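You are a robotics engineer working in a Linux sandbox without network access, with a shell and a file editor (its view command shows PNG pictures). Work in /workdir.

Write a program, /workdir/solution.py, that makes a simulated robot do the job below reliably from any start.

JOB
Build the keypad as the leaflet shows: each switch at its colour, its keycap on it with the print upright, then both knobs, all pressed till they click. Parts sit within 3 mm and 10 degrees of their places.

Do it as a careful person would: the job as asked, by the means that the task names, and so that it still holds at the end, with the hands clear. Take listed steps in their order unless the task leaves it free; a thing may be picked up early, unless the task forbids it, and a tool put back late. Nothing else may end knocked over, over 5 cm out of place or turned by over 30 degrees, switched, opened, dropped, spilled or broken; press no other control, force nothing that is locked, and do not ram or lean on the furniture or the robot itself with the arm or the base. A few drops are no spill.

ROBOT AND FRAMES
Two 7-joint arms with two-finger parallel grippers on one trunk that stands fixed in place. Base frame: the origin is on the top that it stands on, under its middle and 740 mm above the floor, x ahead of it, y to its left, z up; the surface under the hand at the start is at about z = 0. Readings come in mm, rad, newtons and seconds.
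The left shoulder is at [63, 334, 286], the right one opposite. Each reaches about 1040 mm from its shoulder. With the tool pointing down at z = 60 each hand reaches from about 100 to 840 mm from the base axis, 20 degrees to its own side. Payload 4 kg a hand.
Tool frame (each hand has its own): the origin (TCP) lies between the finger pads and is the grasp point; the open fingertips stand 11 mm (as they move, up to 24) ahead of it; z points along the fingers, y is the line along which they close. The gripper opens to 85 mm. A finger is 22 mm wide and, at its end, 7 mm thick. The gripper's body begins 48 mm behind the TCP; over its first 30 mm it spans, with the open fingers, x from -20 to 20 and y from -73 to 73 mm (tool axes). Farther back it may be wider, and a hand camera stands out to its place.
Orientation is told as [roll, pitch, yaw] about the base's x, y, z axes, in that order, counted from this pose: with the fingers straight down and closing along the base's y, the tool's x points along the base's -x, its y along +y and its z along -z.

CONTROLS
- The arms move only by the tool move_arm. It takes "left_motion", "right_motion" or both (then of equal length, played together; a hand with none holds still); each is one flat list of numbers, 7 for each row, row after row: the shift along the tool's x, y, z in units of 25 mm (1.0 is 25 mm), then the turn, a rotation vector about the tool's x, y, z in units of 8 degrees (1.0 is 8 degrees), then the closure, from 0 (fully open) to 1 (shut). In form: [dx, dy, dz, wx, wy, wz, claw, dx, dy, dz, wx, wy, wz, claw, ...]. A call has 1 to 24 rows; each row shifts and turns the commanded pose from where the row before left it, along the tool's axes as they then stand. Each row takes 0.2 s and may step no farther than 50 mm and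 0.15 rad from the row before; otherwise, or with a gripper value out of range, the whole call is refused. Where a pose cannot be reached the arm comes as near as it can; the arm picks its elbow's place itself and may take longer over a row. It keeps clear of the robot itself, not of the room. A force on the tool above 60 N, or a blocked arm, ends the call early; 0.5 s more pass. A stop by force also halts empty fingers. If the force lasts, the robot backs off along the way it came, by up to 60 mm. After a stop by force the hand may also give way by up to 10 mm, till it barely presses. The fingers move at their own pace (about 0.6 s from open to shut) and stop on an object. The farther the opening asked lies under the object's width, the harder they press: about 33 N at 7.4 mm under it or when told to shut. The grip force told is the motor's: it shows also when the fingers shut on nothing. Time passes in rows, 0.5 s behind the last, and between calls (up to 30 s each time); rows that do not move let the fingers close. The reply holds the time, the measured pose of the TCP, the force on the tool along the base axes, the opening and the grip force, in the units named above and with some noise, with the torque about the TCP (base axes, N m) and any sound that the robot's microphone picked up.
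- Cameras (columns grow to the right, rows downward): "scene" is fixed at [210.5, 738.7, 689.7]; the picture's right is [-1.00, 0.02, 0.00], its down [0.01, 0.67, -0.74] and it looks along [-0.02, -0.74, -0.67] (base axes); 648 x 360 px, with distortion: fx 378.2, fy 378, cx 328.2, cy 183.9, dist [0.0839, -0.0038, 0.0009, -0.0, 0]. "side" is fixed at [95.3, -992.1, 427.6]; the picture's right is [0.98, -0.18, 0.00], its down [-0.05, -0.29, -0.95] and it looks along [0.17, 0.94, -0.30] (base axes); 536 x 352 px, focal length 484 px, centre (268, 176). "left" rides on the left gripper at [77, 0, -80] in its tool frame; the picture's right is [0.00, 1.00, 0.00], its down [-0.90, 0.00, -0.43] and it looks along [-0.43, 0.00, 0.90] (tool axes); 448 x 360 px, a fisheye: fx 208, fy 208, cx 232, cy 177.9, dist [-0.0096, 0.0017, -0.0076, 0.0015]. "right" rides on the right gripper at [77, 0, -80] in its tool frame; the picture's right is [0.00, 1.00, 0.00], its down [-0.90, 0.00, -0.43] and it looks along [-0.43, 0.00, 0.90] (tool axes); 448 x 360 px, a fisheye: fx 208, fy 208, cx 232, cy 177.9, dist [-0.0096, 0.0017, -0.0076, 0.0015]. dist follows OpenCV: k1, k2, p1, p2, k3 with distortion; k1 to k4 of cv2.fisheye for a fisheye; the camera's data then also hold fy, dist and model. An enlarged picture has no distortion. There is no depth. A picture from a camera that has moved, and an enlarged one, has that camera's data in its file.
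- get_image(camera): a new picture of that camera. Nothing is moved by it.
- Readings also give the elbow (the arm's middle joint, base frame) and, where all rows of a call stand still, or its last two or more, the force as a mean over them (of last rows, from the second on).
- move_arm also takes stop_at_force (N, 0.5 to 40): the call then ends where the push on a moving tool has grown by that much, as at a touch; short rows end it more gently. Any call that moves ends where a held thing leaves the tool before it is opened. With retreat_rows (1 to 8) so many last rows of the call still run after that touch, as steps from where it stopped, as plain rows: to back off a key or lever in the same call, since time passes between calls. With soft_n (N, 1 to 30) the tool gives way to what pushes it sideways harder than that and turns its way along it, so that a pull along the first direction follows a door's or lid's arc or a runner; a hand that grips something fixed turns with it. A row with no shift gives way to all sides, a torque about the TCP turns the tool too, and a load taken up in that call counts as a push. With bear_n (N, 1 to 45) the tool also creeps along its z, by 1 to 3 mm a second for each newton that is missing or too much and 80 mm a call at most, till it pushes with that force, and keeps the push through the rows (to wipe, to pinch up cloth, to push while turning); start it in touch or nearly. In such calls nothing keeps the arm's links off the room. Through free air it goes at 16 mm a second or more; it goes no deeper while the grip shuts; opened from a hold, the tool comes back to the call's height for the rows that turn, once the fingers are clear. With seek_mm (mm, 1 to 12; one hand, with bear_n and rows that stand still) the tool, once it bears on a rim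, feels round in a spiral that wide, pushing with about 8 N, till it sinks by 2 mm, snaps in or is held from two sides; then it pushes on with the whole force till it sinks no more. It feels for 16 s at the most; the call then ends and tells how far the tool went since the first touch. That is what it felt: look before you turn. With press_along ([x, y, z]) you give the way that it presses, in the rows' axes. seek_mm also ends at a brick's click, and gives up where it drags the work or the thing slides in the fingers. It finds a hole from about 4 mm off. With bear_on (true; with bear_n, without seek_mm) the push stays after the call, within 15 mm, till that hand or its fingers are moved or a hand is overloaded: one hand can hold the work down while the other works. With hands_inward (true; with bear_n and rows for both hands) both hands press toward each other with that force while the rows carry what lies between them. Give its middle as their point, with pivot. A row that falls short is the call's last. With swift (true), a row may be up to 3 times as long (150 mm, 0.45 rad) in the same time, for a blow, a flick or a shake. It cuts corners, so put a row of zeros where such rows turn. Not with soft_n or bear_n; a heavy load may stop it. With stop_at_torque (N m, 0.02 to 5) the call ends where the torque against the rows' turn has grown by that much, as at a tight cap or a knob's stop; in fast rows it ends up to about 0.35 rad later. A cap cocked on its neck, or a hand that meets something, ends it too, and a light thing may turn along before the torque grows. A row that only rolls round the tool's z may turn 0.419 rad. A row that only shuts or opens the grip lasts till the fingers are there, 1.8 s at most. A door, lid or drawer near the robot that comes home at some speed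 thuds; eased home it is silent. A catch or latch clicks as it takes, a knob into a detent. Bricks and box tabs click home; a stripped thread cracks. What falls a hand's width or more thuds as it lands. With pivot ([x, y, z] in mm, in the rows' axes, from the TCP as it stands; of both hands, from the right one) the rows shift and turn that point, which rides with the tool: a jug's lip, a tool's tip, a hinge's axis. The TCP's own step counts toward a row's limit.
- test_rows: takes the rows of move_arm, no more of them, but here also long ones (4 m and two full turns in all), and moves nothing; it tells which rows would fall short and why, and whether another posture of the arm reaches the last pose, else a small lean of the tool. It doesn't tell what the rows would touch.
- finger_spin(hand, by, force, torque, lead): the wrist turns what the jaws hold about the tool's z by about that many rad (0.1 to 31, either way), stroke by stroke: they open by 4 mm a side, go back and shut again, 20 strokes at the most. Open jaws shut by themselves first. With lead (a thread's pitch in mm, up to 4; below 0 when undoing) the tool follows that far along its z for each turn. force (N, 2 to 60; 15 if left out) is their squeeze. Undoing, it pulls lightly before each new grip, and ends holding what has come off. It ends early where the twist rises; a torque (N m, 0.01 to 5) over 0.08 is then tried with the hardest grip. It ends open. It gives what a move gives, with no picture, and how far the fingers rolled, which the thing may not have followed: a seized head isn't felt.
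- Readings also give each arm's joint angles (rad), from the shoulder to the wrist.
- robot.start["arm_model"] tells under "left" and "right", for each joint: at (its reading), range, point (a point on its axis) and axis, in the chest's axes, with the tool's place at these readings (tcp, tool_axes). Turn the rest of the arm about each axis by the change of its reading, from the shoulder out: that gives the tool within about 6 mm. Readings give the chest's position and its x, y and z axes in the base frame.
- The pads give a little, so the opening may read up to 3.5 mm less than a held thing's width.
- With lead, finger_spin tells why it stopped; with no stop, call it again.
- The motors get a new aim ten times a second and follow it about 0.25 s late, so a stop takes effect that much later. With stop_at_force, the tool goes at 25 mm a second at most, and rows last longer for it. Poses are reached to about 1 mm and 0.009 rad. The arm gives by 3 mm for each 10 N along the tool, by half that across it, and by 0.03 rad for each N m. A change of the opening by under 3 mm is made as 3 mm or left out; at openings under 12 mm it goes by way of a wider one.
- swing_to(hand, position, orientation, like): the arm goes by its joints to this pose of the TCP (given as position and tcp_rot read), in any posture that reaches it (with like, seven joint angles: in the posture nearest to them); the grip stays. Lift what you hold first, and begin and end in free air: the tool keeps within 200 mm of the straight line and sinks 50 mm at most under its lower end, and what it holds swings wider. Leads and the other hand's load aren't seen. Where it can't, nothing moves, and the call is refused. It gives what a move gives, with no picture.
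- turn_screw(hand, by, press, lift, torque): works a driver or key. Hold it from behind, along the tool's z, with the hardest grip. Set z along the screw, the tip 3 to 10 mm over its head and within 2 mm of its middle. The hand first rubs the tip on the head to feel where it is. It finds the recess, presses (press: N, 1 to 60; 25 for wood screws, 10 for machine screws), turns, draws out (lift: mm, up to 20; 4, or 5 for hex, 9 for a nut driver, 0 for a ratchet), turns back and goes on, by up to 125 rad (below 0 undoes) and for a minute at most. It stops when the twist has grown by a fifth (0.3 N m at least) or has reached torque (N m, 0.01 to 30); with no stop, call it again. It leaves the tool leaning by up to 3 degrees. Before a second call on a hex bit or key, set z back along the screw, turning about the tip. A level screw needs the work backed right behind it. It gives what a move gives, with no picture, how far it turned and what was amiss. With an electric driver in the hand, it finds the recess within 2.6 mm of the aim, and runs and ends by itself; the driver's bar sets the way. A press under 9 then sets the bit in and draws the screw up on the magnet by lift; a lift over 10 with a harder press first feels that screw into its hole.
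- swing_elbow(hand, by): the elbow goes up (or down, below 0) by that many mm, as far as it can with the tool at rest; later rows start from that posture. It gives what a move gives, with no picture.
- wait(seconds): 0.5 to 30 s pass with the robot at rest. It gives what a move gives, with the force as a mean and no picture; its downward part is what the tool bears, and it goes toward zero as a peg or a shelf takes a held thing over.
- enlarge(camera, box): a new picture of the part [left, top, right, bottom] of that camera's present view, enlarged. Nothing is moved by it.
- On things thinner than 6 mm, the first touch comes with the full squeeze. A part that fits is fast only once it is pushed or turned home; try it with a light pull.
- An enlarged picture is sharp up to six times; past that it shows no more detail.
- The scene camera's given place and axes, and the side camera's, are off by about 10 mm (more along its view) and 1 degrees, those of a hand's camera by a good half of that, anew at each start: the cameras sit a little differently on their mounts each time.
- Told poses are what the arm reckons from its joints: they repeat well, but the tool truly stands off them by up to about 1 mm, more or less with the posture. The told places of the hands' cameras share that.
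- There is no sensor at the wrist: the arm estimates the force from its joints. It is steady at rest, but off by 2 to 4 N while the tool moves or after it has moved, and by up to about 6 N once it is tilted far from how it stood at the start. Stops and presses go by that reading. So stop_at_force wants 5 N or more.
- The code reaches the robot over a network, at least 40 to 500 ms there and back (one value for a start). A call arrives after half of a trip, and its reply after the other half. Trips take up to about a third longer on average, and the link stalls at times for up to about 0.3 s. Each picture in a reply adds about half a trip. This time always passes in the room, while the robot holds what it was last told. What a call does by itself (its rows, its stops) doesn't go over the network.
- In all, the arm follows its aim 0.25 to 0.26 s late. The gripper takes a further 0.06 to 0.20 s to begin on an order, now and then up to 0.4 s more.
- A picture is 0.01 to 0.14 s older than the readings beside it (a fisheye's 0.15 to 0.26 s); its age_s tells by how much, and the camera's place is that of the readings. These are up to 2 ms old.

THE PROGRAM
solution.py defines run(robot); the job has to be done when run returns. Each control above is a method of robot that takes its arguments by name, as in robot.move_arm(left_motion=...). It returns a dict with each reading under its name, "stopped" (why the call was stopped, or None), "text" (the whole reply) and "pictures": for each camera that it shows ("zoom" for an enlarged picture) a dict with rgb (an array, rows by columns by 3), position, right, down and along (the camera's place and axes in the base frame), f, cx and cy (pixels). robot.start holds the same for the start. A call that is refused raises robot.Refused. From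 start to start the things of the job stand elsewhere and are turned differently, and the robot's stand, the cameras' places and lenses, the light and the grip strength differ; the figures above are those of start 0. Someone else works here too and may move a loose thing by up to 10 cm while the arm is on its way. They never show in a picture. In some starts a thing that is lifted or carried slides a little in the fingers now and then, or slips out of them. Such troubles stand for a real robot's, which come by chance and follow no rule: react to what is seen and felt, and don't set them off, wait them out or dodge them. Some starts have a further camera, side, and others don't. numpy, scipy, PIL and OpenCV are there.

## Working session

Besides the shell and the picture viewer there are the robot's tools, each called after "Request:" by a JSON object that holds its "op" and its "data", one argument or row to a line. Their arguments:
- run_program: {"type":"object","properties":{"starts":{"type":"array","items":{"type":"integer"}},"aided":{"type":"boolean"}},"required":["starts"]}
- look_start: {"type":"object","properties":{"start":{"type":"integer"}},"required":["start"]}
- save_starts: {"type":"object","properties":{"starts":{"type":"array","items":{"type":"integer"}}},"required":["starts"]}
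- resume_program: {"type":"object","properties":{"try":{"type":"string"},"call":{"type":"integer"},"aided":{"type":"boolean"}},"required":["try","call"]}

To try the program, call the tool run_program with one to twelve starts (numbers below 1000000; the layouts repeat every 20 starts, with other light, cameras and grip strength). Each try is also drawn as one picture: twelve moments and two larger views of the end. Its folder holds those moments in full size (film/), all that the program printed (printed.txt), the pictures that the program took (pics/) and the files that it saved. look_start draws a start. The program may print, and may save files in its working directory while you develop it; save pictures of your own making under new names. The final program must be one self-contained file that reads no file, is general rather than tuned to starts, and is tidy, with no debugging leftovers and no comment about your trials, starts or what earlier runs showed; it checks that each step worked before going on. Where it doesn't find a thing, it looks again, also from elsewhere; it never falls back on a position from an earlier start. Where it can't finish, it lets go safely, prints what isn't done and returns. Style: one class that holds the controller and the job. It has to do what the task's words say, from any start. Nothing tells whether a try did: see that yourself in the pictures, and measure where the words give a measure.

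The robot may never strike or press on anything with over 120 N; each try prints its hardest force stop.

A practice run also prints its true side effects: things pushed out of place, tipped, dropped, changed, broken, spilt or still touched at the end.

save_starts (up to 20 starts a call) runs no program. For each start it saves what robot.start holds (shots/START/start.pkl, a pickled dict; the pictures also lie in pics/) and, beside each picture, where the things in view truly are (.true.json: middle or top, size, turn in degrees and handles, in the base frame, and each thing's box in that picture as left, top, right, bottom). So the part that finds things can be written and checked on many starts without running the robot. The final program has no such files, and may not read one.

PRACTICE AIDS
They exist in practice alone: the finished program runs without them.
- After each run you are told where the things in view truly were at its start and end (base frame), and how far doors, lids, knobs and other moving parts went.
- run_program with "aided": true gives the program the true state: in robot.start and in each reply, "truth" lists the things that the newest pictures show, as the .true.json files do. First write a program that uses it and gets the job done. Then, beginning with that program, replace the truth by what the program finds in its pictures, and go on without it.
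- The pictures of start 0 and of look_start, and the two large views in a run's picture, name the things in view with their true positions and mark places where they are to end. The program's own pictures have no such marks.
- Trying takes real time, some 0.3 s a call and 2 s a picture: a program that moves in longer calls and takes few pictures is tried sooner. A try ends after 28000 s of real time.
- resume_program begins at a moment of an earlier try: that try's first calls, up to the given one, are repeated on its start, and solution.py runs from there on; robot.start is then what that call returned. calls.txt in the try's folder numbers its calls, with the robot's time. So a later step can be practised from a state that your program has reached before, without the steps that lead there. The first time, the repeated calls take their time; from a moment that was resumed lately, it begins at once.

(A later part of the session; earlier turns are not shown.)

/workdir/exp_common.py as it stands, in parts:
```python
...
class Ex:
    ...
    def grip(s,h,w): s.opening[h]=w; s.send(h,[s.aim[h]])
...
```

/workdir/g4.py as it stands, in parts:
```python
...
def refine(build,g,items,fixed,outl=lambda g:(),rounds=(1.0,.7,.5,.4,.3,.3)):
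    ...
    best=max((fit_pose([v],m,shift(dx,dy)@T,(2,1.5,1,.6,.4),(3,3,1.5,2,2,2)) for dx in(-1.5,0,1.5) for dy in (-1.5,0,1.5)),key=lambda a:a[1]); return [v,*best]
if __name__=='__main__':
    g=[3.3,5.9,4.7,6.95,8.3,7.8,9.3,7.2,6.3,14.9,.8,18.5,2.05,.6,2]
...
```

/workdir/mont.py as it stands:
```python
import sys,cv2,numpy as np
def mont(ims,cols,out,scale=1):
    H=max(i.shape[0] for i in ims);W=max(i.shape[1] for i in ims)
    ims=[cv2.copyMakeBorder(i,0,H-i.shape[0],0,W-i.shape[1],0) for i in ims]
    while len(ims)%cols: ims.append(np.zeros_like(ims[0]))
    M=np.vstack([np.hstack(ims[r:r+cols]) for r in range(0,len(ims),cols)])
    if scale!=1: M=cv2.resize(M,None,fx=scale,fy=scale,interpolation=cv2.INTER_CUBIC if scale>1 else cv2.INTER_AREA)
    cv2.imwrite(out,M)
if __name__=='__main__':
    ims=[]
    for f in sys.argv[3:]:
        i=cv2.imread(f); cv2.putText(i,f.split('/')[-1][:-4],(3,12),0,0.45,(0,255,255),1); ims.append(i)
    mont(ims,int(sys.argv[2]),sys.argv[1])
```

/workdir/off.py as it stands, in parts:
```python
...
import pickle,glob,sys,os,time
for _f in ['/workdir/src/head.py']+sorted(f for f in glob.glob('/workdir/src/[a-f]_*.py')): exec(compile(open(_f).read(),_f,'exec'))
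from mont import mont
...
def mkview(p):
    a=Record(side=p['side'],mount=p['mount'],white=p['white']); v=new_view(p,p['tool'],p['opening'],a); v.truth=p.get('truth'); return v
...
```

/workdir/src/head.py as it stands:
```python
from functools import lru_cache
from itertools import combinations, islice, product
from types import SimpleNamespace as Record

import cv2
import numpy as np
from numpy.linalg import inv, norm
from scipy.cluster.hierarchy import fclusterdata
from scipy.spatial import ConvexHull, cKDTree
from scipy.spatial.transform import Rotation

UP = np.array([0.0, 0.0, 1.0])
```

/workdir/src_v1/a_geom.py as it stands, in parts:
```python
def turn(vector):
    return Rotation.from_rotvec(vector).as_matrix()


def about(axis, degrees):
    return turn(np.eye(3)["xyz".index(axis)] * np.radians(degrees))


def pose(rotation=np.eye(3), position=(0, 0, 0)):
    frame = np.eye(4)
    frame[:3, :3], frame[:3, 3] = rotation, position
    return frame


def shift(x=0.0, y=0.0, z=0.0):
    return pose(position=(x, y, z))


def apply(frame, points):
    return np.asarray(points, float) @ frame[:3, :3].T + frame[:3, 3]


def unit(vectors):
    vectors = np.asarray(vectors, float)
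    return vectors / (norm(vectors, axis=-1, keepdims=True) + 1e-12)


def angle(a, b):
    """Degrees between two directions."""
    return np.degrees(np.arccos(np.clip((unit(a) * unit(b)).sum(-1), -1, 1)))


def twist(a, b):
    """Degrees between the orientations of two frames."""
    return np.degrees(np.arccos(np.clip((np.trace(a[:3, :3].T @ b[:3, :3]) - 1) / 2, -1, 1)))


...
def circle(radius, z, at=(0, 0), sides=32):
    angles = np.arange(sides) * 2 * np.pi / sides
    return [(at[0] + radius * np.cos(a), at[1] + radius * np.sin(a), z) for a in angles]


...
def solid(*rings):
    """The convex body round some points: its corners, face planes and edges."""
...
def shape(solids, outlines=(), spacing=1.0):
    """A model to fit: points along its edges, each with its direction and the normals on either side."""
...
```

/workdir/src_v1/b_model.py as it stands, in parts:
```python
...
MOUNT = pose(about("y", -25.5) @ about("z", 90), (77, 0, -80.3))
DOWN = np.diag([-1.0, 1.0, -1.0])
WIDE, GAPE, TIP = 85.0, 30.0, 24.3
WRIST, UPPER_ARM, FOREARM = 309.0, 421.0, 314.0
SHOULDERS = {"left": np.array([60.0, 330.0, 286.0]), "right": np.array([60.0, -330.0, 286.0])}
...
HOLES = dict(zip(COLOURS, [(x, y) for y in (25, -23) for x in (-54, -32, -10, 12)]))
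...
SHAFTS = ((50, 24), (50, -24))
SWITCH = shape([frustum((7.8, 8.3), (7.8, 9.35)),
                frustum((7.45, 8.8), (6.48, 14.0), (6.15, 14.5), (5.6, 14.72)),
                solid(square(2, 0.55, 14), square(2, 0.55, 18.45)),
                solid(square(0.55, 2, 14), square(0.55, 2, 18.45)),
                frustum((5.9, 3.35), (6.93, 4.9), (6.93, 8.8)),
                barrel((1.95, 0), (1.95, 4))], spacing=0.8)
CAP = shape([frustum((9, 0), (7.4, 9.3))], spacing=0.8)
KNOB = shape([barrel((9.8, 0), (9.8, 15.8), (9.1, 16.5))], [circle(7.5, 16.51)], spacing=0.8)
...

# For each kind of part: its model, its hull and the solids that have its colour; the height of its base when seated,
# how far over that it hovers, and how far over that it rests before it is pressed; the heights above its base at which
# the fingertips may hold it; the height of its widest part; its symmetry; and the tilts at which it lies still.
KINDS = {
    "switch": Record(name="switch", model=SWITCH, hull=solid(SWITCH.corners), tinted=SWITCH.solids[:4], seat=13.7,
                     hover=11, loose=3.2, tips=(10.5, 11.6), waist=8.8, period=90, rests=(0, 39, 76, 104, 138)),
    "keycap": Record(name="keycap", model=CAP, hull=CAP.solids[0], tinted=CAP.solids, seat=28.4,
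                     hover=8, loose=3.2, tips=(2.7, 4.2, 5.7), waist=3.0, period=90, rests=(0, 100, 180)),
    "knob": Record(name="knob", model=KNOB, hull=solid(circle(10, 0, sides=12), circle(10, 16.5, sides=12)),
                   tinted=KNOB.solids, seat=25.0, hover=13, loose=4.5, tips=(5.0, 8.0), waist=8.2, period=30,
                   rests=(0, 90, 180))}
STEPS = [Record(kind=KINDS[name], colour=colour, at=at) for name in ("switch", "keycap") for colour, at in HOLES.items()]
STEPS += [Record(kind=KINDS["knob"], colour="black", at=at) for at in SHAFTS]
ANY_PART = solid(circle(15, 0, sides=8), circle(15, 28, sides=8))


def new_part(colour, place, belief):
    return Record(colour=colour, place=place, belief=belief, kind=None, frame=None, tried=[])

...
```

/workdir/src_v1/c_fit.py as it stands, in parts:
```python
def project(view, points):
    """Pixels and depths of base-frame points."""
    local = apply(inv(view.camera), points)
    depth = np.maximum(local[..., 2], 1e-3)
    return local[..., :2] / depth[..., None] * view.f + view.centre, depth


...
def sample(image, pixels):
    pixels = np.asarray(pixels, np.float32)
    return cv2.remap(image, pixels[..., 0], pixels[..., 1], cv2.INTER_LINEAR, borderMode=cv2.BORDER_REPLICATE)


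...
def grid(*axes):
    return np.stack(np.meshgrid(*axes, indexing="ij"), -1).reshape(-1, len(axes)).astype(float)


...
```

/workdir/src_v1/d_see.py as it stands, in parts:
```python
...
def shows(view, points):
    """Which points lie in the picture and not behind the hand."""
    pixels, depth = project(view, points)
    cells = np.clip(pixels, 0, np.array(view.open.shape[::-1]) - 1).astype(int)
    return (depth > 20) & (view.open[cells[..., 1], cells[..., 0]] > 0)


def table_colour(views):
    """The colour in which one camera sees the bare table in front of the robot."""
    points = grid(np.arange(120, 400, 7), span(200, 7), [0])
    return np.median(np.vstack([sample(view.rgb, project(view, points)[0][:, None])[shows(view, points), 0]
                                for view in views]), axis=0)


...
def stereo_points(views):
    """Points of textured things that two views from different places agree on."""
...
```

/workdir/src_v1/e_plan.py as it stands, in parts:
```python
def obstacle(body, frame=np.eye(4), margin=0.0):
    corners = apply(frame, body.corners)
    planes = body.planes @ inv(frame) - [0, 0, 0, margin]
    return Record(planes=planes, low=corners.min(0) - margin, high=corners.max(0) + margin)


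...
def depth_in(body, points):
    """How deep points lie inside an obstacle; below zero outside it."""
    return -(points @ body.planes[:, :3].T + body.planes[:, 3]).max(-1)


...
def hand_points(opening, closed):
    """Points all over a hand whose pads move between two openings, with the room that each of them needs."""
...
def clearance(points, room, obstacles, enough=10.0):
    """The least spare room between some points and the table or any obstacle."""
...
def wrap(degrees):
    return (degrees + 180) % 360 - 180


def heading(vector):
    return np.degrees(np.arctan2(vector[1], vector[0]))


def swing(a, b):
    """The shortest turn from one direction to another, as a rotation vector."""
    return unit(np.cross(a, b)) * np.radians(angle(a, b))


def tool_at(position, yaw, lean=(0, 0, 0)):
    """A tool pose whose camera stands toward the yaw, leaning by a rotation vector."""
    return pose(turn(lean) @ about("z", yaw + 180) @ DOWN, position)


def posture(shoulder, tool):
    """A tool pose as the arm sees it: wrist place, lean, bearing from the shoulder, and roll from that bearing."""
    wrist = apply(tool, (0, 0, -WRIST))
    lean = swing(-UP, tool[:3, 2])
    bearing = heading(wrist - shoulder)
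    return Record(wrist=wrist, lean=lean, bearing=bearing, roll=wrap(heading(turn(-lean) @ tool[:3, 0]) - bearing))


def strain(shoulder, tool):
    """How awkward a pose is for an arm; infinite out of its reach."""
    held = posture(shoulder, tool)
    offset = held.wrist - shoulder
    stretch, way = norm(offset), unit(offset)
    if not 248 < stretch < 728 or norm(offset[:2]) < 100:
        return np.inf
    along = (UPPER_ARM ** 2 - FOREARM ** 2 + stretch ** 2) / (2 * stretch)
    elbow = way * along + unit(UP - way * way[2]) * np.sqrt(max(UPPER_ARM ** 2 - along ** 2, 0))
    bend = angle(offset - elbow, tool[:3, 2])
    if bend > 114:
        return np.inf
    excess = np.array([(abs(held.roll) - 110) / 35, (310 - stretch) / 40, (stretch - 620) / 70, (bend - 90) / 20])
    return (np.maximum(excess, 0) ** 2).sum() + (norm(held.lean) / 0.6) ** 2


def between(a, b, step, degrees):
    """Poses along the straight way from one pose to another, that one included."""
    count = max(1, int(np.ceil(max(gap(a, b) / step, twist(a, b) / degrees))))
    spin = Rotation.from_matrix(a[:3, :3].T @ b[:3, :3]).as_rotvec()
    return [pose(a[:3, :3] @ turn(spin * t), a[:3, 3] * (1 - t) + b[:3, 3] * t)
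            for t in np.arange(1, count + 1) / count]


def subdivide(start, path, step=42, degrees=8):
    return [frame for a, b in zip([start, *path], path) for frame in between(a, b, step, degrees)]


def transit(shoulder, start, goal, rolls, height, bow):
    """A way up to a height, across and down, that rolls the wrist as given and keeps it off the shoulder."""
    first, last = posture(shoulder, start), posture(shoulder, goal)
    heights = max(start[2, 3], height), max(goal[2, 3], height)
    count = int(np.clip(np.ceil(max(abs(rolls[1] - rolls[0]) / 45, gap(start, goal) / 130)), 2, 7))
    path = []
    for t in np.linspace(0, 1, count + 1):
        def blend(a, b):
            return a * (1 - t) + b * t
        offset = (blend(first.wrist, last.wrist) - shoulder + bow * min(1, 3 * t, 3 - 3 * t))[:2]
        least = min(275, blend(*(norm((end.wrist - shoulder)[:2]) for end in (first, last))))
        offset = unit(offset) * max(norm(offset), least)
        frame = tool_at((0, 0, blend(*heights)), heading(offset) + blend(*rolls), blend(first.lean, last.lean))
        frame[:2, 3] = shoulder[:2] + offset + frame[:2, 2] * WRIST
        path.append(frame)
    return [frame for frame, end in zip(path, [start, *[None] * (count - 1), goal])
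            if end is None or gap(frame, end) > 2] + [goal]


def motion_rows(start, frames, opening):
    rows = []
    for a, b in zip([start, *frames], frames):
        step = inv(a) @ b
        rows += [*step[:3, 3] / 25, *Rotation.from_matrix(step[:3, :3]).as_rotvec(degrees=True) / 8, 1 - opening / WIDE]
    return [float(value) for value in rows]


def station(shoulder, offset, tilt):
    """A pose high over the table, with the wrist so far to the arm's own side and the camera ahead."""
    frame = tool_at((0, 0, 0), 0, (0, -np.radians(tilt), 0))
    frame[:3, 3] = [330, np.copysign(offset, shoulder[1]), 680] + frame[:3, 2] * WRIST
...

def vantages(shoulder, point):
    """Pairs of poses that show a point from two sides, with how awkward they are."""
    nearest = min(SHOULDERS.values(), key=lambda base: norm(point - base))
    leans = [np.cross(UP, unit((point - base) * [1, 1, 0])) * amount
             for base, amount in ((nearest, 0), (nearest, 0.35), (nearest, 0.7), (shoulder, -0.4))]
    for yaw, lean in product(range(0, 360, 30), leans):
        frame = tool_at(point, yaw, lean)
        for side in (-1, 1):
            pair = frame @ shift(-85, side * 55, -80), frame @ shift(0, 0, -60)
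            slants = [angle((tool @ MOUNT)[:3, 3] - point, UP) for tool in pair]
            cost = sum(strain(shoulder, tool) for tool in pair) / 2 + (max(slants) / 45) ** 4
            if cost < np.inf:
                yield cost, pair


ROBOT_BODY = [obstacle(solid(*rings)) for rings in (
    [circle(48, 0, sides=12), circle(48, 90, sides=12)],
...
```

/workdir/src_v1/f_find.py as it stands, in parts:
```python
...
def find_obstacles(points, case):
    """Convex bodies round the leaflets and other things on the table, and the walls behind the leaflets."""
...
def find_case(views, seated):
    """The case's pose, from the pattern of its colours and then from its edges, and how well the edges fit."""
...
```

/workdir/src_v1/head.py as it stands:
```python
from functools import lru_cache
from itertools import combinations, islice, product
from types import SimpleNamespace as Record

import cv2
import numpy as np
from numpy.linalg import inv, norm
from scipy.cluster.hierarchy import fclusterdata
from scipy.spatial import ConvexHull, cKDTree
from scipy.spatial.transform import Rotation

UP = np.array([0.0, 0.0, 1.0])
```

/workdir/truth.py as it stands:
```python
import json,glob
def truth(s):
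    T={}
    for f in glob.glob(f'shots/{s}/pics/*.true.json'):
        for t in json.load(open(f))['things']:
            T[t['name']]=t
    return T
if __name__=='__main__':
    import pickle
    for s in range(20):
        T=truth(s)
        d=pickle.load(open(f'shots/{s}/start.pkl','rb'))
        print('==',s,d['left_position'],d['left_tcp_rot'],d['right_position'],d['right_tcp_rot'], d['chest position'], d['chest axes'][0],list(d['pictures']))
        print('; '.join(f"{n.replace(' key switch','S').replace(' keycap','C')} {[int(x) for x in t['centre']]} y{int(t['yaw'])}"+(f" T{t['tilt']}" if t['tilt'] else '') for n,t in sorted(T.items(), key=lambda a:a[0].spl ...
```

View /workdir/v/lay.png

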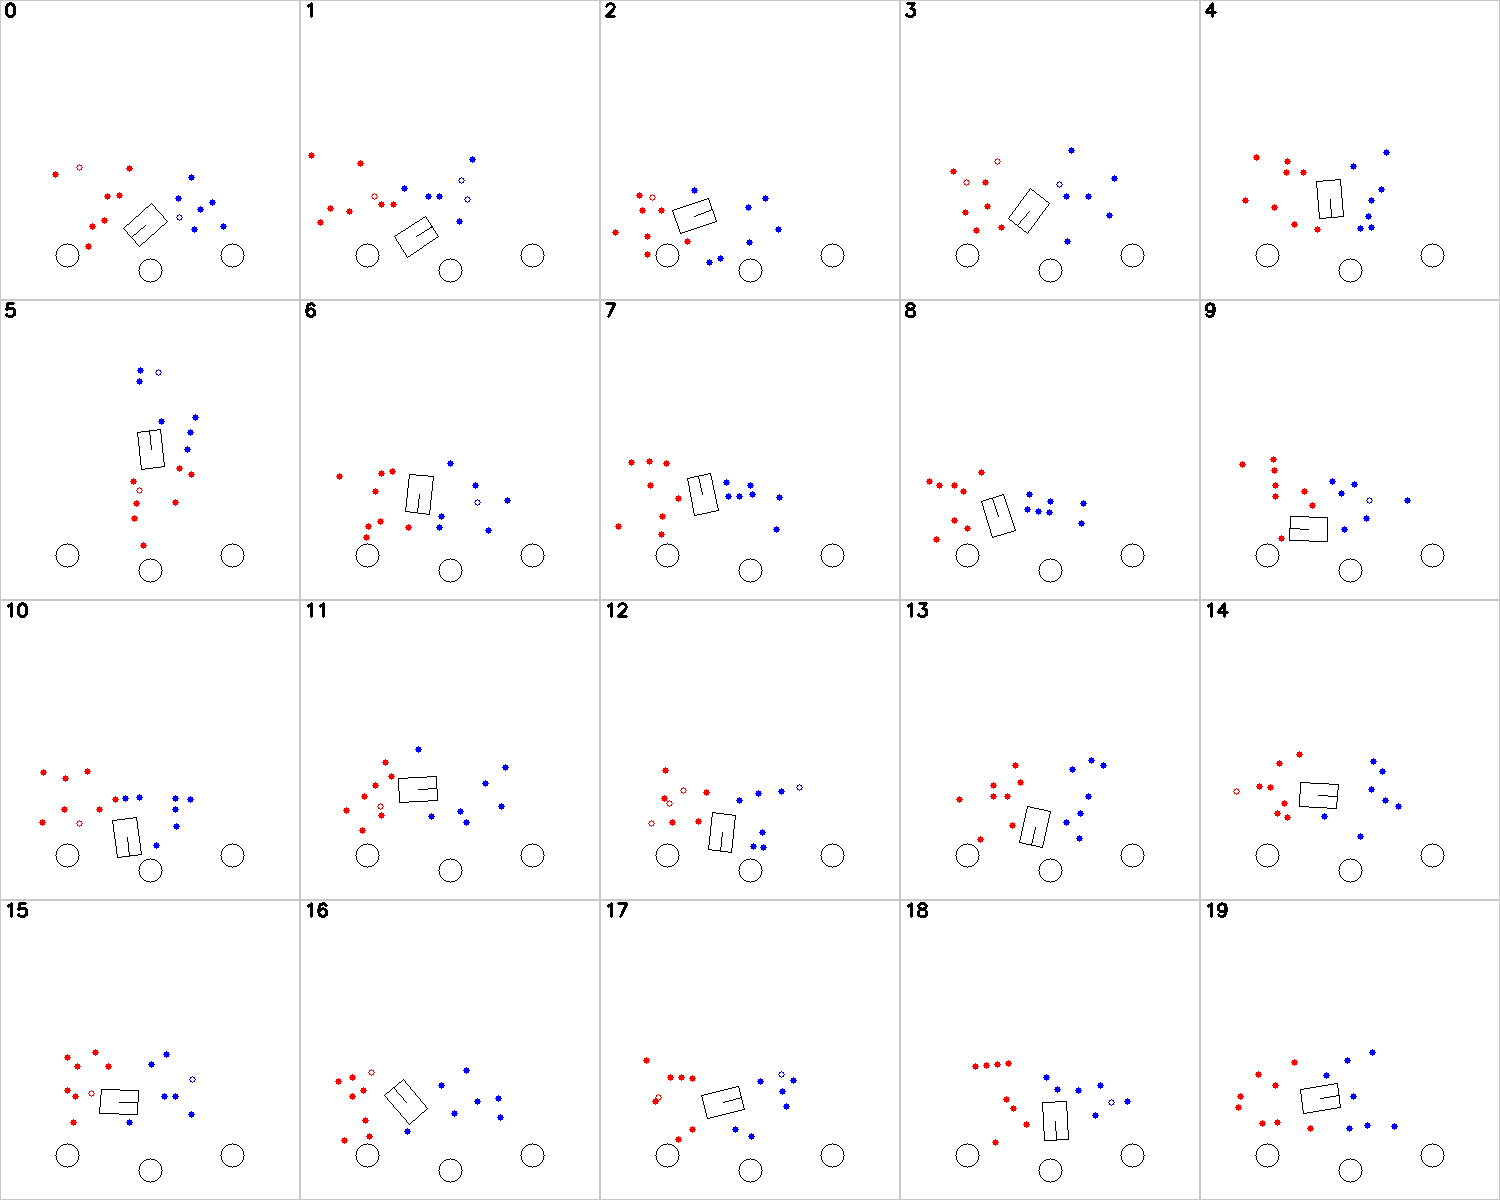

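```bash
cd /workdir && python - <<'P'
import pickle,numpy as np
for s in range(20):
    d=pickle.load(open(f'shots/{s}/start.pkl','rb'))
    print(s,*[f"{np.round(d[h+'_position']).astype(int).tolist()} {np.round(d[h+'_joint angles'],1).tolist()}".replace(',','') for h in ('left','right')])
m=d['arm_model']['right']; print(m['range'],m['at']); print(np.round(m['axis'],2).tolist())
P
```

```text
0 [376 -27 262] [0.6 0.5 -0.3 1.4 0.2 1.3 2.2] [413 -535 288] [-0.1 0.3 0.6 1.6 -0.2 1.3 -2.4]
1 [381 258 318] [-0.9 0.5 -1.7 1.7 0.5 1.5 2.3] [435 -147 342] [-0.0 0.3 -0.7 1.4 0.2 1.5 2.5]
2 [431 462 287] [0.2 0.3 0.8 1.7 -0.2 1.3 -2.6] [376 2 264] [0.8 0.4 -0.0 1.5 0.0 1.2 2.3]
3 [540 57 332] [0.3 0.6 -0.4 0.9 0.2 1.6 2.5] [465 -428 310] [0.5 0.4 1.1 1.6 -0.3 1.4 -2.5]
4 [428 168 336] [-0.0 0.3 -0.6 1.5 0.1 1.4 2.6] [495 -226 244] [-0.4 0.6 -1.0 1.6 0.5 1.3 2.4]
5 [434 152 299] [-0.1 0.4 -0.7 1.6 0.2 1.3 2.5] [514 -263 265] [-0.4 0.6 -0.9 1.5 0.5 1.3 2.6]
6 [517 167 251] [-0.1 0.6 -0.7 1.4 0.4 1.3 2.5] [472 -271 268] [-0.7 0.7 -1.4 1.6 0.7 1.4 2.3]
7 [513 306 255] [-0.6 0.6 -1.1 1.5 0.6 1.4 2.6] [442 -126 270] [0.0 0.4 -0.6 1.6 0.2 1.3 2.4]
8 [480 254 259] [-0.2 0.4 -0.5 1.6 0.2 1.2 2.8] [439 -136 308] [0.0 0.4 -0.7 1.5 0.2 1.4 2.5]
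9 [485 246 286] [-0.5 0.6 -1.3 1.5 0.6 1.5 2.4] [445 -118 265] [0.1 0.4 -0.6 1.6 0.2 1.2 2.4]
10 [368 76 331] [0.4 0.2 -0.3 1.5 0.1 1.4 2.4] [464 -283 274] [-0.7 0.7 -1.5 1.6 0.7 1.5 2.3]
11 [369 73 333] [0.5 0.2 -0.3 1.5 0.1 1.4 2.4] [464 -282 255] [-0.7 0.7 -1.5 1.7 0.7 1.4 2.3]
12 [426 174 348] [0.1 0.2 -0.4 1.5 0.1 1.4 2.6] [493 -227 314] [-0.4 0.5 -1.1 1.4 0.5 1.5 2.5]
13 [451 92 248] [0.2 0.4 -0.5 1.5 0.2 1.2 2.4] [368 -276 333] [2.0 -0.6 1.2 1.8 0.5 1.5 2.3]
14 [440 132 263] [0.1 0.4 -0.5 1.6 0.2 1.2 2.5] [457 -295 350] [-0.8 0.5 -1.4 1.5 0.5 1.6 2.5]
15 [432 159 284] [-0.0 0.3 -0.6 1.6 0.2 1.3 2.5] [480 -257 314] [-0.6 0.6 -1.3 1.5 0.6 1.5 2.4]
16 [433 156 296] [-0.1 0.3 -0.7 1.6 0.2 1.3 2.5] [475 -265 349] [-0.6 0.6 -1.4 1.4 0.6 1.6 2.4]
17 [437 144 305] [-0.0 0.3 -0.7 1.5 0.2 1.3 2.5] [469 -275 249] [-0.5 0.5 -1.0 1.7 0.4 1.2 2.6]
18 [543 14 351] [0.5 0.7 -0.1 0.7 0.1 1.7 2.5] [467 -446 287] [0.4 0.4 0.9 1.6 -0.3 1.3 -2.5]
19 [435 150 304] [-0.0 0.3 -0.7 1.5 0.2 1.3 2.5] [426 -173 348] [-0.2 0.3 -0.8 1.5 0.2 1.5 2.5]
[[-3.05433, 3.05433], [-2.19911, 2.19911], [-3.05433, 3.05433], [0.03491, 2.53073], [-3.05433, 3.05433], [-2.04204, 2.04204], [-3.05433, 3.05433]] [-0.1885, 0.29356, -0.80128, 1.47515, 0.21049, 1.46136, 2.52776]
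[[0.0, 0.0, 1.0], [0.19, 0.98, 0.0], [-0.28, 0.05, -0.96], [-0.55, 0.81, 0.21], [-0.81, -0.57, 0.11], [-0.58, 0.82, 0.0], [-0.0, -0.0, 1.0]]
```

```bash
cd /workdir && sed -n '/fit green-keycap/,/fit blue-keycap/p' runs/012_start12/log.txt | cut -c1-170 | grep -v "fit_case" | head -30; sed -n '/fit red-switch/,/fit orange/p' runs/012_start1/log.txt | cut -c1-150 | grep -vE "fit_case|>|~" | head -14; cat > rv.py <<'P'
from off import *
def views(run,a=0,b=10**9):
    out=[]
    for p in pickle.load(open(f'/workdir/runs/{run}/views.pkl','rb')):
        if a<=p['call']<=b:
            p['rgb']=cv2.imdecode(p['jpg'],1); v=mkview(p); v.p=p; v.call=p['call']; out.append(v)
    return out
def sheet(vs,name,cols=4,size=300):
    ims=[]
    for v in vs:
        im=cv2.resize(getattr(v,'im',v.rgb[:,:,::-1]),(size,size),interpolation=cv2.INTER_AREA); cv2.putText(im,f"{v.call} {v.arm.side[0]}",(4,16),0,0.55,(0,255,255),2); ims.append(im)
    while len(ims)%cols: ims.append(ims[0]*0)
    cv2.imwrite(f'/workdir/v/{name}.png',np.vstack([np.hstack(ims[i:i+cols]) for i in range(0,len(ims),cols)]))
if __name__=='__main__':
    vs=[v for r in sys.argv[2:] for v in views(sys.argv[1],*map(int,r.split('-')))]
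    sheet(vs,'s',min(len(vs),5),260)
P
```

```text
 777  fit green-keycap
 777   = inspect green@[ 95. -52.  12.] -> False
 777   survey ((210 -15) (80 -15) (80 30) (210 30))
 845   = survey -> True
 845   = inspect green@[ 96. -52.  12.] -> False
 845   survey ((290 -25) (140 -30) (40 5) (140 20))
 929   = survey -> True
 929   = inspect green@[ 95. -51.  12.] -> False
 929  = fit -> False
 929  fit teal-keycap
 929   = inspect teal@[ 98. -12.  12.] -> False
 929   survey ((210 -15) (80 -15) (80 30) (210 30))
 997   = survey -> True
1004   . identify (keycap [ 93.8 -13.2   0.8   0.   -0.   40.4] 0.92)
1004   . print_upright 0.4
1004   = inspect teal@[ 94. -13.   4.] keycap T0 -> True
1004   = inspect green@[ 96. -52.  12.] -> False
1009   = choose teal@[ 94. -13.   4.] keycap T0 teal-keycap -> None
1015   = choose teal@[ 94. -13.   4.] keycap T0 teal-keycap -> None
1015  = fit -> False
1015  fit blue-keycap
  92  fit red-switch
 100   . identify (keycap [357.4 -45.6   6.2  12.6  23.8  54. ] 0.91)
 100   . print_upright 0.68
 120   . identify (switch [ 455.1 -381.3    9.8    0.     0.     1.2] 0.47)
 125   . identify (switch [ 455.  -380.1    9.3    0.     0.    88.3] 0.43)
 130   . identify (switch [ 454.3 -380.9    9.7   -0.    -0.    61.4] 0.41)
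 135   . identify (switch [ 455.5 -423.2   10.1    0.    -0.    24.4] 0.40)
 140   . identify (switch [ 454.6 -423.5    9.9    0.    -0.    32.2] 0.41)
 145   . identify (switch [ 455.2 -423.5    9.4    0.     0.     4.5] 0.43)
 150   . identify (switch [ 455.  -465.6    8.9    0.    -0.    90.5] 0.45)
 155   . identify (switch [ 454.8 -465.4    9.8    0.    -0.    34.7] 0.42)
 160   . identify (switch [ 455.4 -465.6   11.6    0.     0.    24.3] 0.40)
 165   . identify (switch [ 455.6 -507.3   10.9    0.     0.    23.6] 0.41)
 170   . identify (switch [ 454.6 -507.3    9.8    0.    -0.    34.1] 0.43)
```

```bash
cd /workdir && cat > fx.py <<'P'
from rv import *
def first_survey(run):
    L=open(f'runs/{run}/log.txt').read().split('\n')
    a=next(int(l[:4]) for l in L if l[5:].strip().startswith('survey')); b=next(int(l[:4]) for l in L if '= survey' in l)
    V=views(run,a,b); arms={}
    for v in V: v.arm=arms.setdefault(v.arm.side,v.arm)
    for a in arms.values(): a.white=table_colour([v for v in V if v.arm is a])
    return V
def ortho(V,k=0.55):
    xs,ys=np.arange(760,-60,-1/k),np.arange(620,-560,-1/k); pts=np.stack([*np.meshgrid(xs,ys,indexing='ij'),np.zeros((len(xs),len(ys)))],-1)
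    im=np.zeros(pts.shape,np.uint8); best=np.zeros(pts.shape[:2])
    for v in V:
        d=pts-v.eye; q=shows(v,pts)*(-d[...,2]/norm(d,axis=2)); s=sample(v.rgb,project(v,pts)[0]); m=q>best; im[m]=s[m]; best=np.maximum(best,q)
    return im[:,:,::-1].copy(),lambda p:(int((620-p[1])*k),int((760-p[0])*k))
def outline(im,P,body,z,col):
    g=grid(np.arange(-60,760,4),np.arange(-560,620,4),[z]); g=g[depth_in(body,g)>0]
    if len(g)>2: cv2.polylines(im,[cv2.convexHull(np.array([P(p) for p in g]))],True,col,1)
if __name__=='__main__':
    ims=[]
    for run in sys.argv[1:]:
        V=first_survey(run); case,_=find_case(V,()); pts=stereo_points(V); F,W=find_obstacles(pts,case); im,P=ortho(V)
        for b in F+ROBOT_BODY[:2]: outline(im,P,b,10,(0,0,255)); outline(im,P,b,100,(255,0,255))
        for p in pts[pts[:,2]>28]: cv2.circle(im,P(p),1,(0,255,255) if p[2]>70 else (255,255,0),-1)
        cv2.putText(im,run,(4,16),0,0.6,(0,255,255),2); ims.append(im)
    cv2.imwrite('v/s.png',np.vstack([np.hstack(ims[i:i+2]) for i in range(0,len(ims),2)]))
P
python fx.py 012_start{1,2,12,5}
```

```text
(no output)
```

View /workdir/v/s.png

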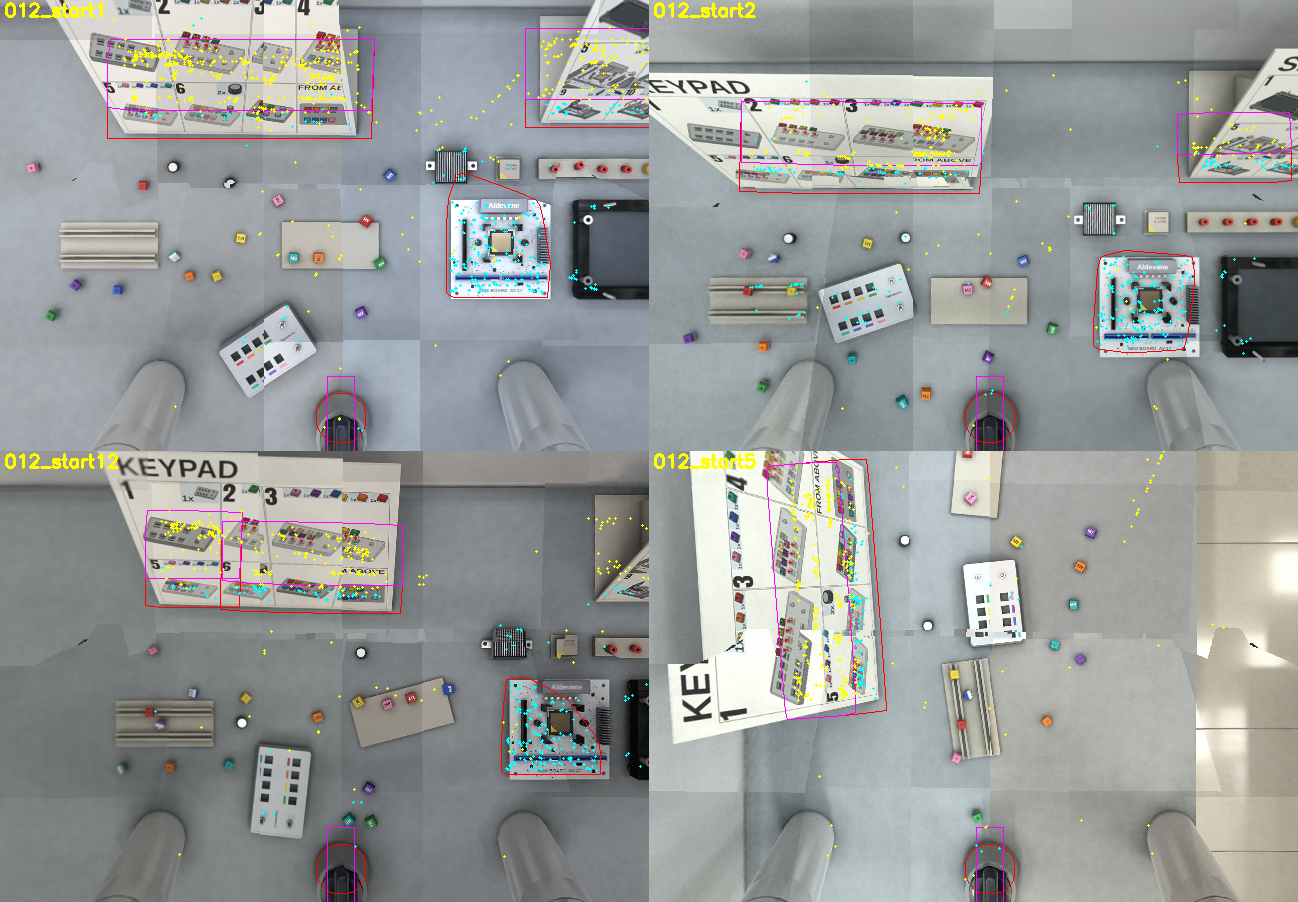

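```bash
cd /workdir && tac runs/012_start1/log.txt | sed '/fit black-knob/q' | tac | cut -c1-150 | grep -vE "fit_case|>" | awk '/~/{n++; if(n>2) next} {print}' | head -14; grep -E "inspect black|choose black" runs/012_start1/log.txt | cut -c1-200;  sed -n '/fit red-switch/,/fit orange/p' runs/012_start2/log.txt | grep -E "inspect|choose|left the|~" | cut -c1-170 | awk '/~/{n++; if(n>3) next} {print}'
```

```text
1043  fit black-knob
1043   survey ((210 -15) (80 -15) (80 30) (210 30))
1118   . identify (knob [457.8 303.6  -0.6   0.    0.   -3.5] 0.80)
1120   ~ left hand would fall short: row 11, 12 (row 11: joint 1 at its end (1 is at the shoulder); short by 98.0 mm and 0.052 rad; another posture of
1121   ~ left hand would fall short: row 10, 11, 12 (row 10: joint 1 at its end (1 is at the shoulder); short by 61.0 mm and 0.052 rad; another postur
1016   = inspect black@[429. 202.   8.] knob T0 -> True
1018   = choose black@[429. 202.   8.] knob T0 black-knob -> PLAN right black lean0 yaw-32 open30 cost0.0 held[ -0.    0.   29.3   0.  180.    0. ] spin210 tiltNone goal[180. 104.  55.]
1118   = inspect black@[458. 304.   8.] knob T0 -> True
1218   = choose black@[458. 304.   8.] knob T0 black-knob -> None
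1318   = choose black@[458. 304.   8.] knob T0 black-knob -> None
 100   = inspect red@[249.   7.  10.] keycap T0 -> True
 105   = inspect red@[237. 430.  18.] switch T0 -> True
 107   = choose red@[237. 430.  18.] switch T0 red-switch -> PLAN left red lean15 yaw-13 open26 cost4.4 held[   2.3   -0.    34.8   -0.  -165.    -0. ] spinNone tilt-15 g
 130   = inspect red@[ 435. -136.    8.] switch T0 -> True
 141   = choose red@[ 435. -136.    8.] switch T0 red-switch -> PLAN right red lean0 yaw30 open26 cost0.0 held[  0.    0.   34.8  -0.  180.   -0. ] spin270 tiltNone goal[
 155    > right [255.1, 69.0, 89.7] F [1.9, 1.2, 0.3] w 0.0  ['stopped in row 10 (right hand): the held thing left the tool; the commanded pose is now the measured one']
 166   = inspect red@[249.   8.  10.] keycap T0 -> True
 181   = inspect red@[ 352. -380.   12.] -> False
 196   = inspect red@[ 353. -425.   12.] -> False
 211   = inspect red@[ 356. -461.   12.] -> False
 226   = inspect red@[ 353. -509.   12.] -> False
 299   = inspect red@[406. 132.   9.] switch T104 -> True
 299   = choose red@[406. 132.   9.] switch T104 red-switch -> None
 299   = choose red@[406. 132.   9.] switch T104 red-switch -> None
```

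```bash
cd /workdir && rm -rf src_v2 && cp -r src src_v2 && python - <<'P'
import re
s=open('src/e_plan.py').read()
a=s.index('def posture('); b=s.index('def between(')
s=s[:a]+'''def posture(shoulder, tool):
    """A tool pose as an arm with its elbow up sees it: the joints' places, the bearing, and the roll from that."""
    forward, along = tool[:3, 0], tool[:3, 2]
    wrist = tool[:3, 3] - along * WRIST
    stretch = norm(wrist - shoulder)
    way = (wrist - shoulder) / stretch
    rise = (UP - way * way[2]) / np.sqrt(1.000001 - way[2] ** 2)
    ahead = (UPPER_ARM ** 2 - FOREARM ** 2 + stretch ** 2) / (2 * stretch)
    elbow = shoulder + way * ahead + rise * np.sqrt(max(UPPER_ARM ** 2 - ahead ** 2, 0))
    roll = wrap(heading(forward + along * forward[2] / (1 - along[2])) - heading(way))
    return Record(wrist=wrist, elbow=elbow, stretch=stretch, bearing=heading(way), roll=roll)


def strain(arm, tool):
    """How awkward a pose is for an arm; infinite out of its reach, or where its links would touch something."""
    held = posture(arm.shoulder, tool)
    if not 248 < held.stretch < 728 or norm((held.wrist - arm.shoulder)[:2]) < 100:
        return np.inf
    bend, lean = np.degrees(np.arccos(np.clip([(held.wrist - held.elbow) @ tool[:3, 2] / FOREARM, -tool[2, 2]], -1, 1)))
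    forearm = held.elbow + np.array([[0], [0.35], [0.7]]) * (held.wrist - held.elbow)
    room = min((-depth_in(body, forearm).max() for body in arm.bounds), default=np.inf)
    if bend > 114 or room < 35:
        return np.inf
    excess = np.array([(abs(held.roll) - 110) / 35, (310 - held.stretch) / 40, (held.stretch - 620) / 70,
                       (bend - 90) / 20, (35 - bend) / 15, (150 - room) / 50])
    return (np.maximum(excess, 0) ** 2).sum() + (lean / 35) ** 2


def best_first(options, refine):
    """What comes of refining some options, cheapest first. Both come with their cost; refining can only add to it."""
    ready = []
    for cost, option in sorted((entry for entry in options if entry[0] < np.inf), key=itemgetter(0)):
        while ready and ready[0][0] <= cost:
            yield ready.pop(0)
        ready += [(cost + extra, result) for extra, result in refine(*option) if extra < np.inf]
        ready.sort(key=itemgetter(0))
    yield from ready


'''+s[b:]
s=s.replace('''    heights = max(start[2, 3], height), max(goal[2, 3], height)
''','''    heights = max(start[2, 3], height), max(goal[2, 3], height)
    leans = swing(-UP, start[:3, 2]), swing(-UP, goal[:3, 2])
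''').replace('blend(first.lean, last.lean)','blend(*leans)')
s=s.replace('''        path.append(frame)
    return [frame for frame, end in zip(path, [start, *[None] * (count - 1), goal])
            if end is None or gap(frame, end) > 2] + [goal]
''','''        path.append(frame)
    return path


def ways_out(tool):
    """Poses to which the tool may first draw back, if it cannot rise from where it is."""
    return ([tool] + [tool @ shift(z=-back) for back in (50, 110)]
            + [shift(*aside) @ tool for reach in (40, 80) for aside in circle(reach, 5, sides=8)])


def distinct(start, path):
    """A path without the poses that the next one repeats, or that it starts from."""
    def alike(a, b):
        return gap(a, b) < 2 and twist(a, b) < 2
    return [a for a, b in zip(path, path[1:]) if not alike(a, b) and not alike(a, start)] + path[-1:]
''')
s=s.replace('''        rows += [*step[:3, 3] / 25, *Rotation.from_matrix(step[:3, :3]).as_rotvec(degrees=True) / 8, 1 - opening / WIDE]
''','''        spin = Rotation.from_matrix(step[:3, :3]).as_rotvec(degrees=True)
        rows += [*step[:3, 3] / 25, *spin / 8, 1 - opening / WIDE]
''')
a=s.index('def vantages('); b=s.index('ROBOT_BODY =')
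s=s[:a]+'''def vantages(point, least_back):
    """Pairs of poses that show a point from two sides, each with how poorly it does."""
    leans = [(0, 0, 0)] + circle(0.35, 0, sides=8) + circle(0.7, 0, sides=8)
    for yaw, lean, back, side in product(range(0, 360, 30), leans, (least_back, least_back + 70), (-1, 1)):
        frame = tool_at(point, yaw, lean) @ shift(z=-back)
        pair = frame @ shift(-85, side * 55, -80), frame @ shift(0, 0, -60)
        slant = max(angle((tool @ MOUNT)[:3, 3] - point, UP) for tool in pair)
        yield (slant / 45) ** 4 + norm(lean) + back / 45, pair


'''+s[b:]
open('src/e_plan.py','w').write(s)

s=open('src/head.py').read()
s=s.replace('from types import','from operator import itemgetter\nfrom types import')
open('src/head.py','w').write(s)

s=open('src/b_model.py').read()
a=s.index('# For each kind of part'); b=s.index('ANY_PART =')
s=s[:a]+'''# For each kind of part: its model, its hull and the solids that have its colour; the height of its base when seated,
# how far over that it hovers, and how far over that it rests before it is pressed; the heights above its base at which
# the fingertips may hold it; the height of its widest part; its symmetry, and the turns at which it may be seated;
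# and the tilts at which it lies still, each with how far off that it may be let go.
KINDS = {
    "switch": Record(name="switch", model=SWITCH, hull=solid(SWITCH.corners), tinted=SWITCH.solids[:4],
                     seat=13.7, hover=11, loose=3.2, tips=(10.5, 11.6), waist=8.8, period=90, spins=range(0, 360, 90),
                     rests={0: 4, 39: 6, 76: 15, 104: 15, 138: 8}),
    "keycap": Record(name="keycap", model=CAP, hull=CAP.solids[0], tinted=CAP.solids,
                     seat=28.4, hover=8, loose=3.2, tips=(2.7, 4.2, 5.7), waist=3.0, period=90, spins=[0],
                     rests={0: 30, 100: 12, 180: 25}),
    "knob": Record(name="knob", model=KNOB, hull=solid(circle(10, 0, sides=12), circle(10, 16.5, sides=12)),
                   tinted=KNOB.solids, seat=25.0, hover=13, loose=4.5, tips=(5.0, 8.0), waist=8.2, period=30,
                   spins=range(0, 360, 30), rests={0: 25, 90: 15, 180: 25})}
STEPS = [Record(kind=KINDS[name], colour=colour, at=at)
         for name in ("switch", "keycap") for colour, at in HOLES.items()]
STEPS += [Record(kind=KINDS["knob"], colour="black", at=at) for at in SHAFTS]
'''+s[b:]
open('src/b_model.py','w').write(s)
P
cat > src/f_plan.py <<'P'
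def new_grip(tool, settled, cost, lifts, seats):
    return Record(tool=tool, settled=settled, cost=cost, lifts=lifts, seats=seats, holds=None)


def grips(kind, frame, rough):
    """The ways to set the fingers on a part that lies at a pose; if rough, also those that turn it as they shut.

    Each has the tool's pose, the part's pose once it is squeezed, a measure of how poor a way it is, by how much the
    fingers may stay short of that pose, and whether the part can be put in from there without being set down first.
    """
    waist = apply(frame, (0, 0, kind.waist))
    turns = [frame @ pose(about("z", spin)) for spin in range(0, 360, kind.period)]
    if angle(frame[:3, 2], UP) < 62:
        for turned in turns:
            tool = turned @ pose(DOWN, (0, 0, kind.tips[0] + TIP))
            yield new_grip(tool, frame, 0, np.subtract(kind.tips, kind.tips[0]), True)
    axes = [(turned[:3, 1], 1.5) for turned in turns] + [(frame[:3, 2], 6), (-frame[:3, 2], 6)] * rough
    for (axis, cost), skew in product(axes, (0, -15, 15, -30, 30) if rough else (0,)):
        if abs(axis[2]) < 0.65:
            level = axis * [1, 1, 0]
            settled = pose(about("z", skew) @ turn(swing(axis, level)), waist) @ shift(*-waist) @ frame
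            for tilt in range(-30, 61, 15):
                tool = pose(about("z", heading(level) + skew - 90) @ DOWN @ about("y", tilt), waist) @ shift(z=3 - TIP)
                yield new_grip(tool, settled, cost + 6 * abs(axis[2]) + abs(skew) / 5, (0, 2.5, 5), False)


def holds(kind, frame, grip):
    """The forms of a grip, the best first: deeper or shallower, to either side, and more or less open before."""
    corners, waist = apply(frame, kind.model.corners), apply(frame, (0, 0, kind.waist))
    floor = corners[:, 2].min()
    in_tray = kind.name == "switch" and floor > 2.3
    found = []
    for (rank, lift), (aside, spare) in product(enumerate(grip.lifts), ((0, 10), (0, 6), (-6, 7), (6, 7))):
        tool = grip.tool @ shift(aside, 0, -lift)
        lowest = apply(tool, [(-9.6, 0, TIP), (9.6, 0, TIP)])[:, 2].min()
        cost = 0.8 * rank + abs(aside) / 3 + (10 - spare) / 3 + 2 * max(floor + 9 - lowest, 0) * in_tray
        opening = round(2 * abs((corners - waist) @ tool[:3, 1]).max() + spare)
        found.append(Record(tool=tool, opening=opening, held=inv(tool) @ grip.settled, cost=cost, free=None,
                            seats=grip.seats and rank < 2))
    return sorted(found, key=lambda hold: hold.cost)


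def support(kind, frame):
    """What a part that is raised or propped up may be lying on."""
    corners = apply(frame, kind.model.corners)
    top = corners[:, 2].min()
    propped = kind.name == "keycap" and 5 < angle(frame[:3, 2], UP) < 60
    if propped:
        top = np.sort(corners[:, 2])[:4].max()
    body = obstacle(solid(circle(45, -20, frame[:2, 3], 8), circle(45, max(top, -5), frame[:2, 3], 8)))
    if propped:
        body.planes = np.vstack([body.planes, inv(frame)[2]])
    return body


def releases(kind, held):
    """The tilts of the tool about its closing line at which to let go of a part, and how the part then comes to rest.

    The work is the least that is still to be done to stand the part up; the cost includes it.
    """
    tilts = np.arange(-38, 62, 2.0)
    height = np.sin(np.radians(tilts)) * held[0, 2] - np.cos(np.radians(tilts)) * held[2, 2]
    leans = np.degrees(np.arccos(np.clip(height, -1, 1)))
    found = []
    for rest, slack in kind.rests.items():
        costs = np.where(abs(leans - rest) <= slack, 2 * ((leans - rest) / slack) ** 2 + (tilts / 35) ** 2, np.inf)
        work = REGRIP * np.digitize(rest, (62, 125))
        found += [Record(tilt=tilt, rest=rest, work=work, cost=work + cost - (tilt / 35) ** 2)
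                  for tilt, before, cost, after in zip(tilts, np.r_[np.inf, costs], costs, np.r_[costs[1:], np.inf])
                  if before > cost <= after]
    return found


def grounded(kind, frame, place):
    """The shift that puts a part at a pose on the table at a place."""
    waist, floor = apply(frame, (0, 0, kind.waist)), apply(frame, kind.hull.corners)[:, 2].min()
    return shift(*place - [waist[0], waist[1], floor])


def come_to_rest(kind, frame, rest, place):
    """The pose into which a part falls that is let go at a place."""
    axis, tilt = frame[:3, 2], np.radians(rest)
    frame = pose(turn(swing(axis, unit(axis * [1, 1, 0]) * np.sin(tilt) + UP * np.cos(tilt))) @ frame[:3, :3])
    return grounded(kind, frame, place) @ frame


def lift_off(tool):
    return [shift(z=15) @ tool, shift(z=15) @ tool @ shift(z=-18)]


def has_room(tool, opening, obstacles, spare=0.3):
    """Whether a hand can come to a pose, move its fingers there and leave again, without touching anything."""
    points, room = hand_points(opening, 15)
    return all(clearance(apply(frame, points), room, obstacles, spare + 1) > spare
               for frame in (tool, tool @ shift(z=-8), tool @ shift(z=-20), *lift_off(tool)))
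P
sed -i 's/^WRIST, UPPER_ARM, FOREARM = 309.0, 421.0, 314.0/&\nREGRIP = 12.0/' src/b_model.py
```

```text
(no output)
```

```bash
cd /workdir && wc -l src/* && grep -n "^def \|^REGRIP" src/e_plan.py src/f_plan.py src/b_model.py | cut -c1-110 && diff -q src src_v2
```

```text
   97 src/a_geom.py
   96 src/b_model.py
  141 src/c_fit.py
  130 src/d_see.py
  173 src/e_plan.py
   97 src/f_find.py
  101 src/f_parts.py
   95 src/f_plan.py
  257 src/g_arm.py
  302 src/h_job.py
   13 src/head.py
 1502 total
src/e_plan.py:1:def obstacle(body, frame=np.eye(4), margin=0.0):
src/e_plan.py:7:def half_space(plane):
src/e_plan.py:12:def depth_in(body, points):
src/e_plan.py:18:def hand_points(opening, closed):
src/e_plan.py:29:def clearance(points, room, obstacles, enough=10.0):
src/e_plan.py:42:def wrap(degrees):
src/e_plan.py:46:def heading(vector):
src/e_plan.py:50:def swing(a, b):
src/e_plan.py:55:def tool_at(position, yaw, lean=(0, 0, 0)):
src/e_plan.py:60:def posture(shoulder, tool):
src/e_plan.py:73:def strain(arm, tool):
src/e_plan.py:88:def best_first(options, refine):
src/e_plan.py:99:def between(a, b, step, degrees):
src/e_plan.py:107:def subdivide(start, path, step=42, degrees=8):
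src/e_plan.py:111:def transit(shoulder, start, goal, rolls, height, bow):
src/e_plan.py:130:def ways_out(tool):
src/e_plan.py:136:def distinct(start, path):
src/e_plan.py:143:def motion_rows(start, frames, opening):
src/e_plan.py:152:def station(shoulder, offset, tilt):
src/e_plan.py:159:def vantages(point, least_back):
src/f_plan.py:1:def new_grip(tool, settled, cost, lifts, seats):
src/f_plan.py:5:def grips(kind, frame, rough):
src/f_plan.py:27:def holds(kind, frame, grip):
src/f_plan.py:43:def support(kind, frame):
src/f_plan.py:56:def releases(kind, held):
src/f_plan.py:74:def grounded(kind, frame, place):
src/f_plan.py:80:def come_to_rest(kind, frame, rest, place):
src/f_plan.py:87:def lift_off(tool):
src/f_plan.py:91:def has_room(tool, opening, obstacles, spare=0.3):
src/b_model.py:1:def tip_reach(opening):
src/b_model.py:6:def pad_solids(opening):
src/b_model.py:13:def link_solids(opening):
src/b_model.py:21:def frustum(*levels):
src/b_model.py:25:def barrel(*levels, at=(0, 0)):
src/b_model.py:33:REGRIP = 12.0
src/b_model.py:81:def new_part(colour, place, belief):
src/b_model.py:85:def moved(body, frame):
src/b_model.py:90:def assembly(seated):
Files src/b_model.py and src_v2/b_model.py differ
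Files src/e_plan.py and src_v2/e_plan.py differ
Files src/f_plan.py and src_v2/f_plan.py differ
Files src/head.py and src_v2/head.py differ
```

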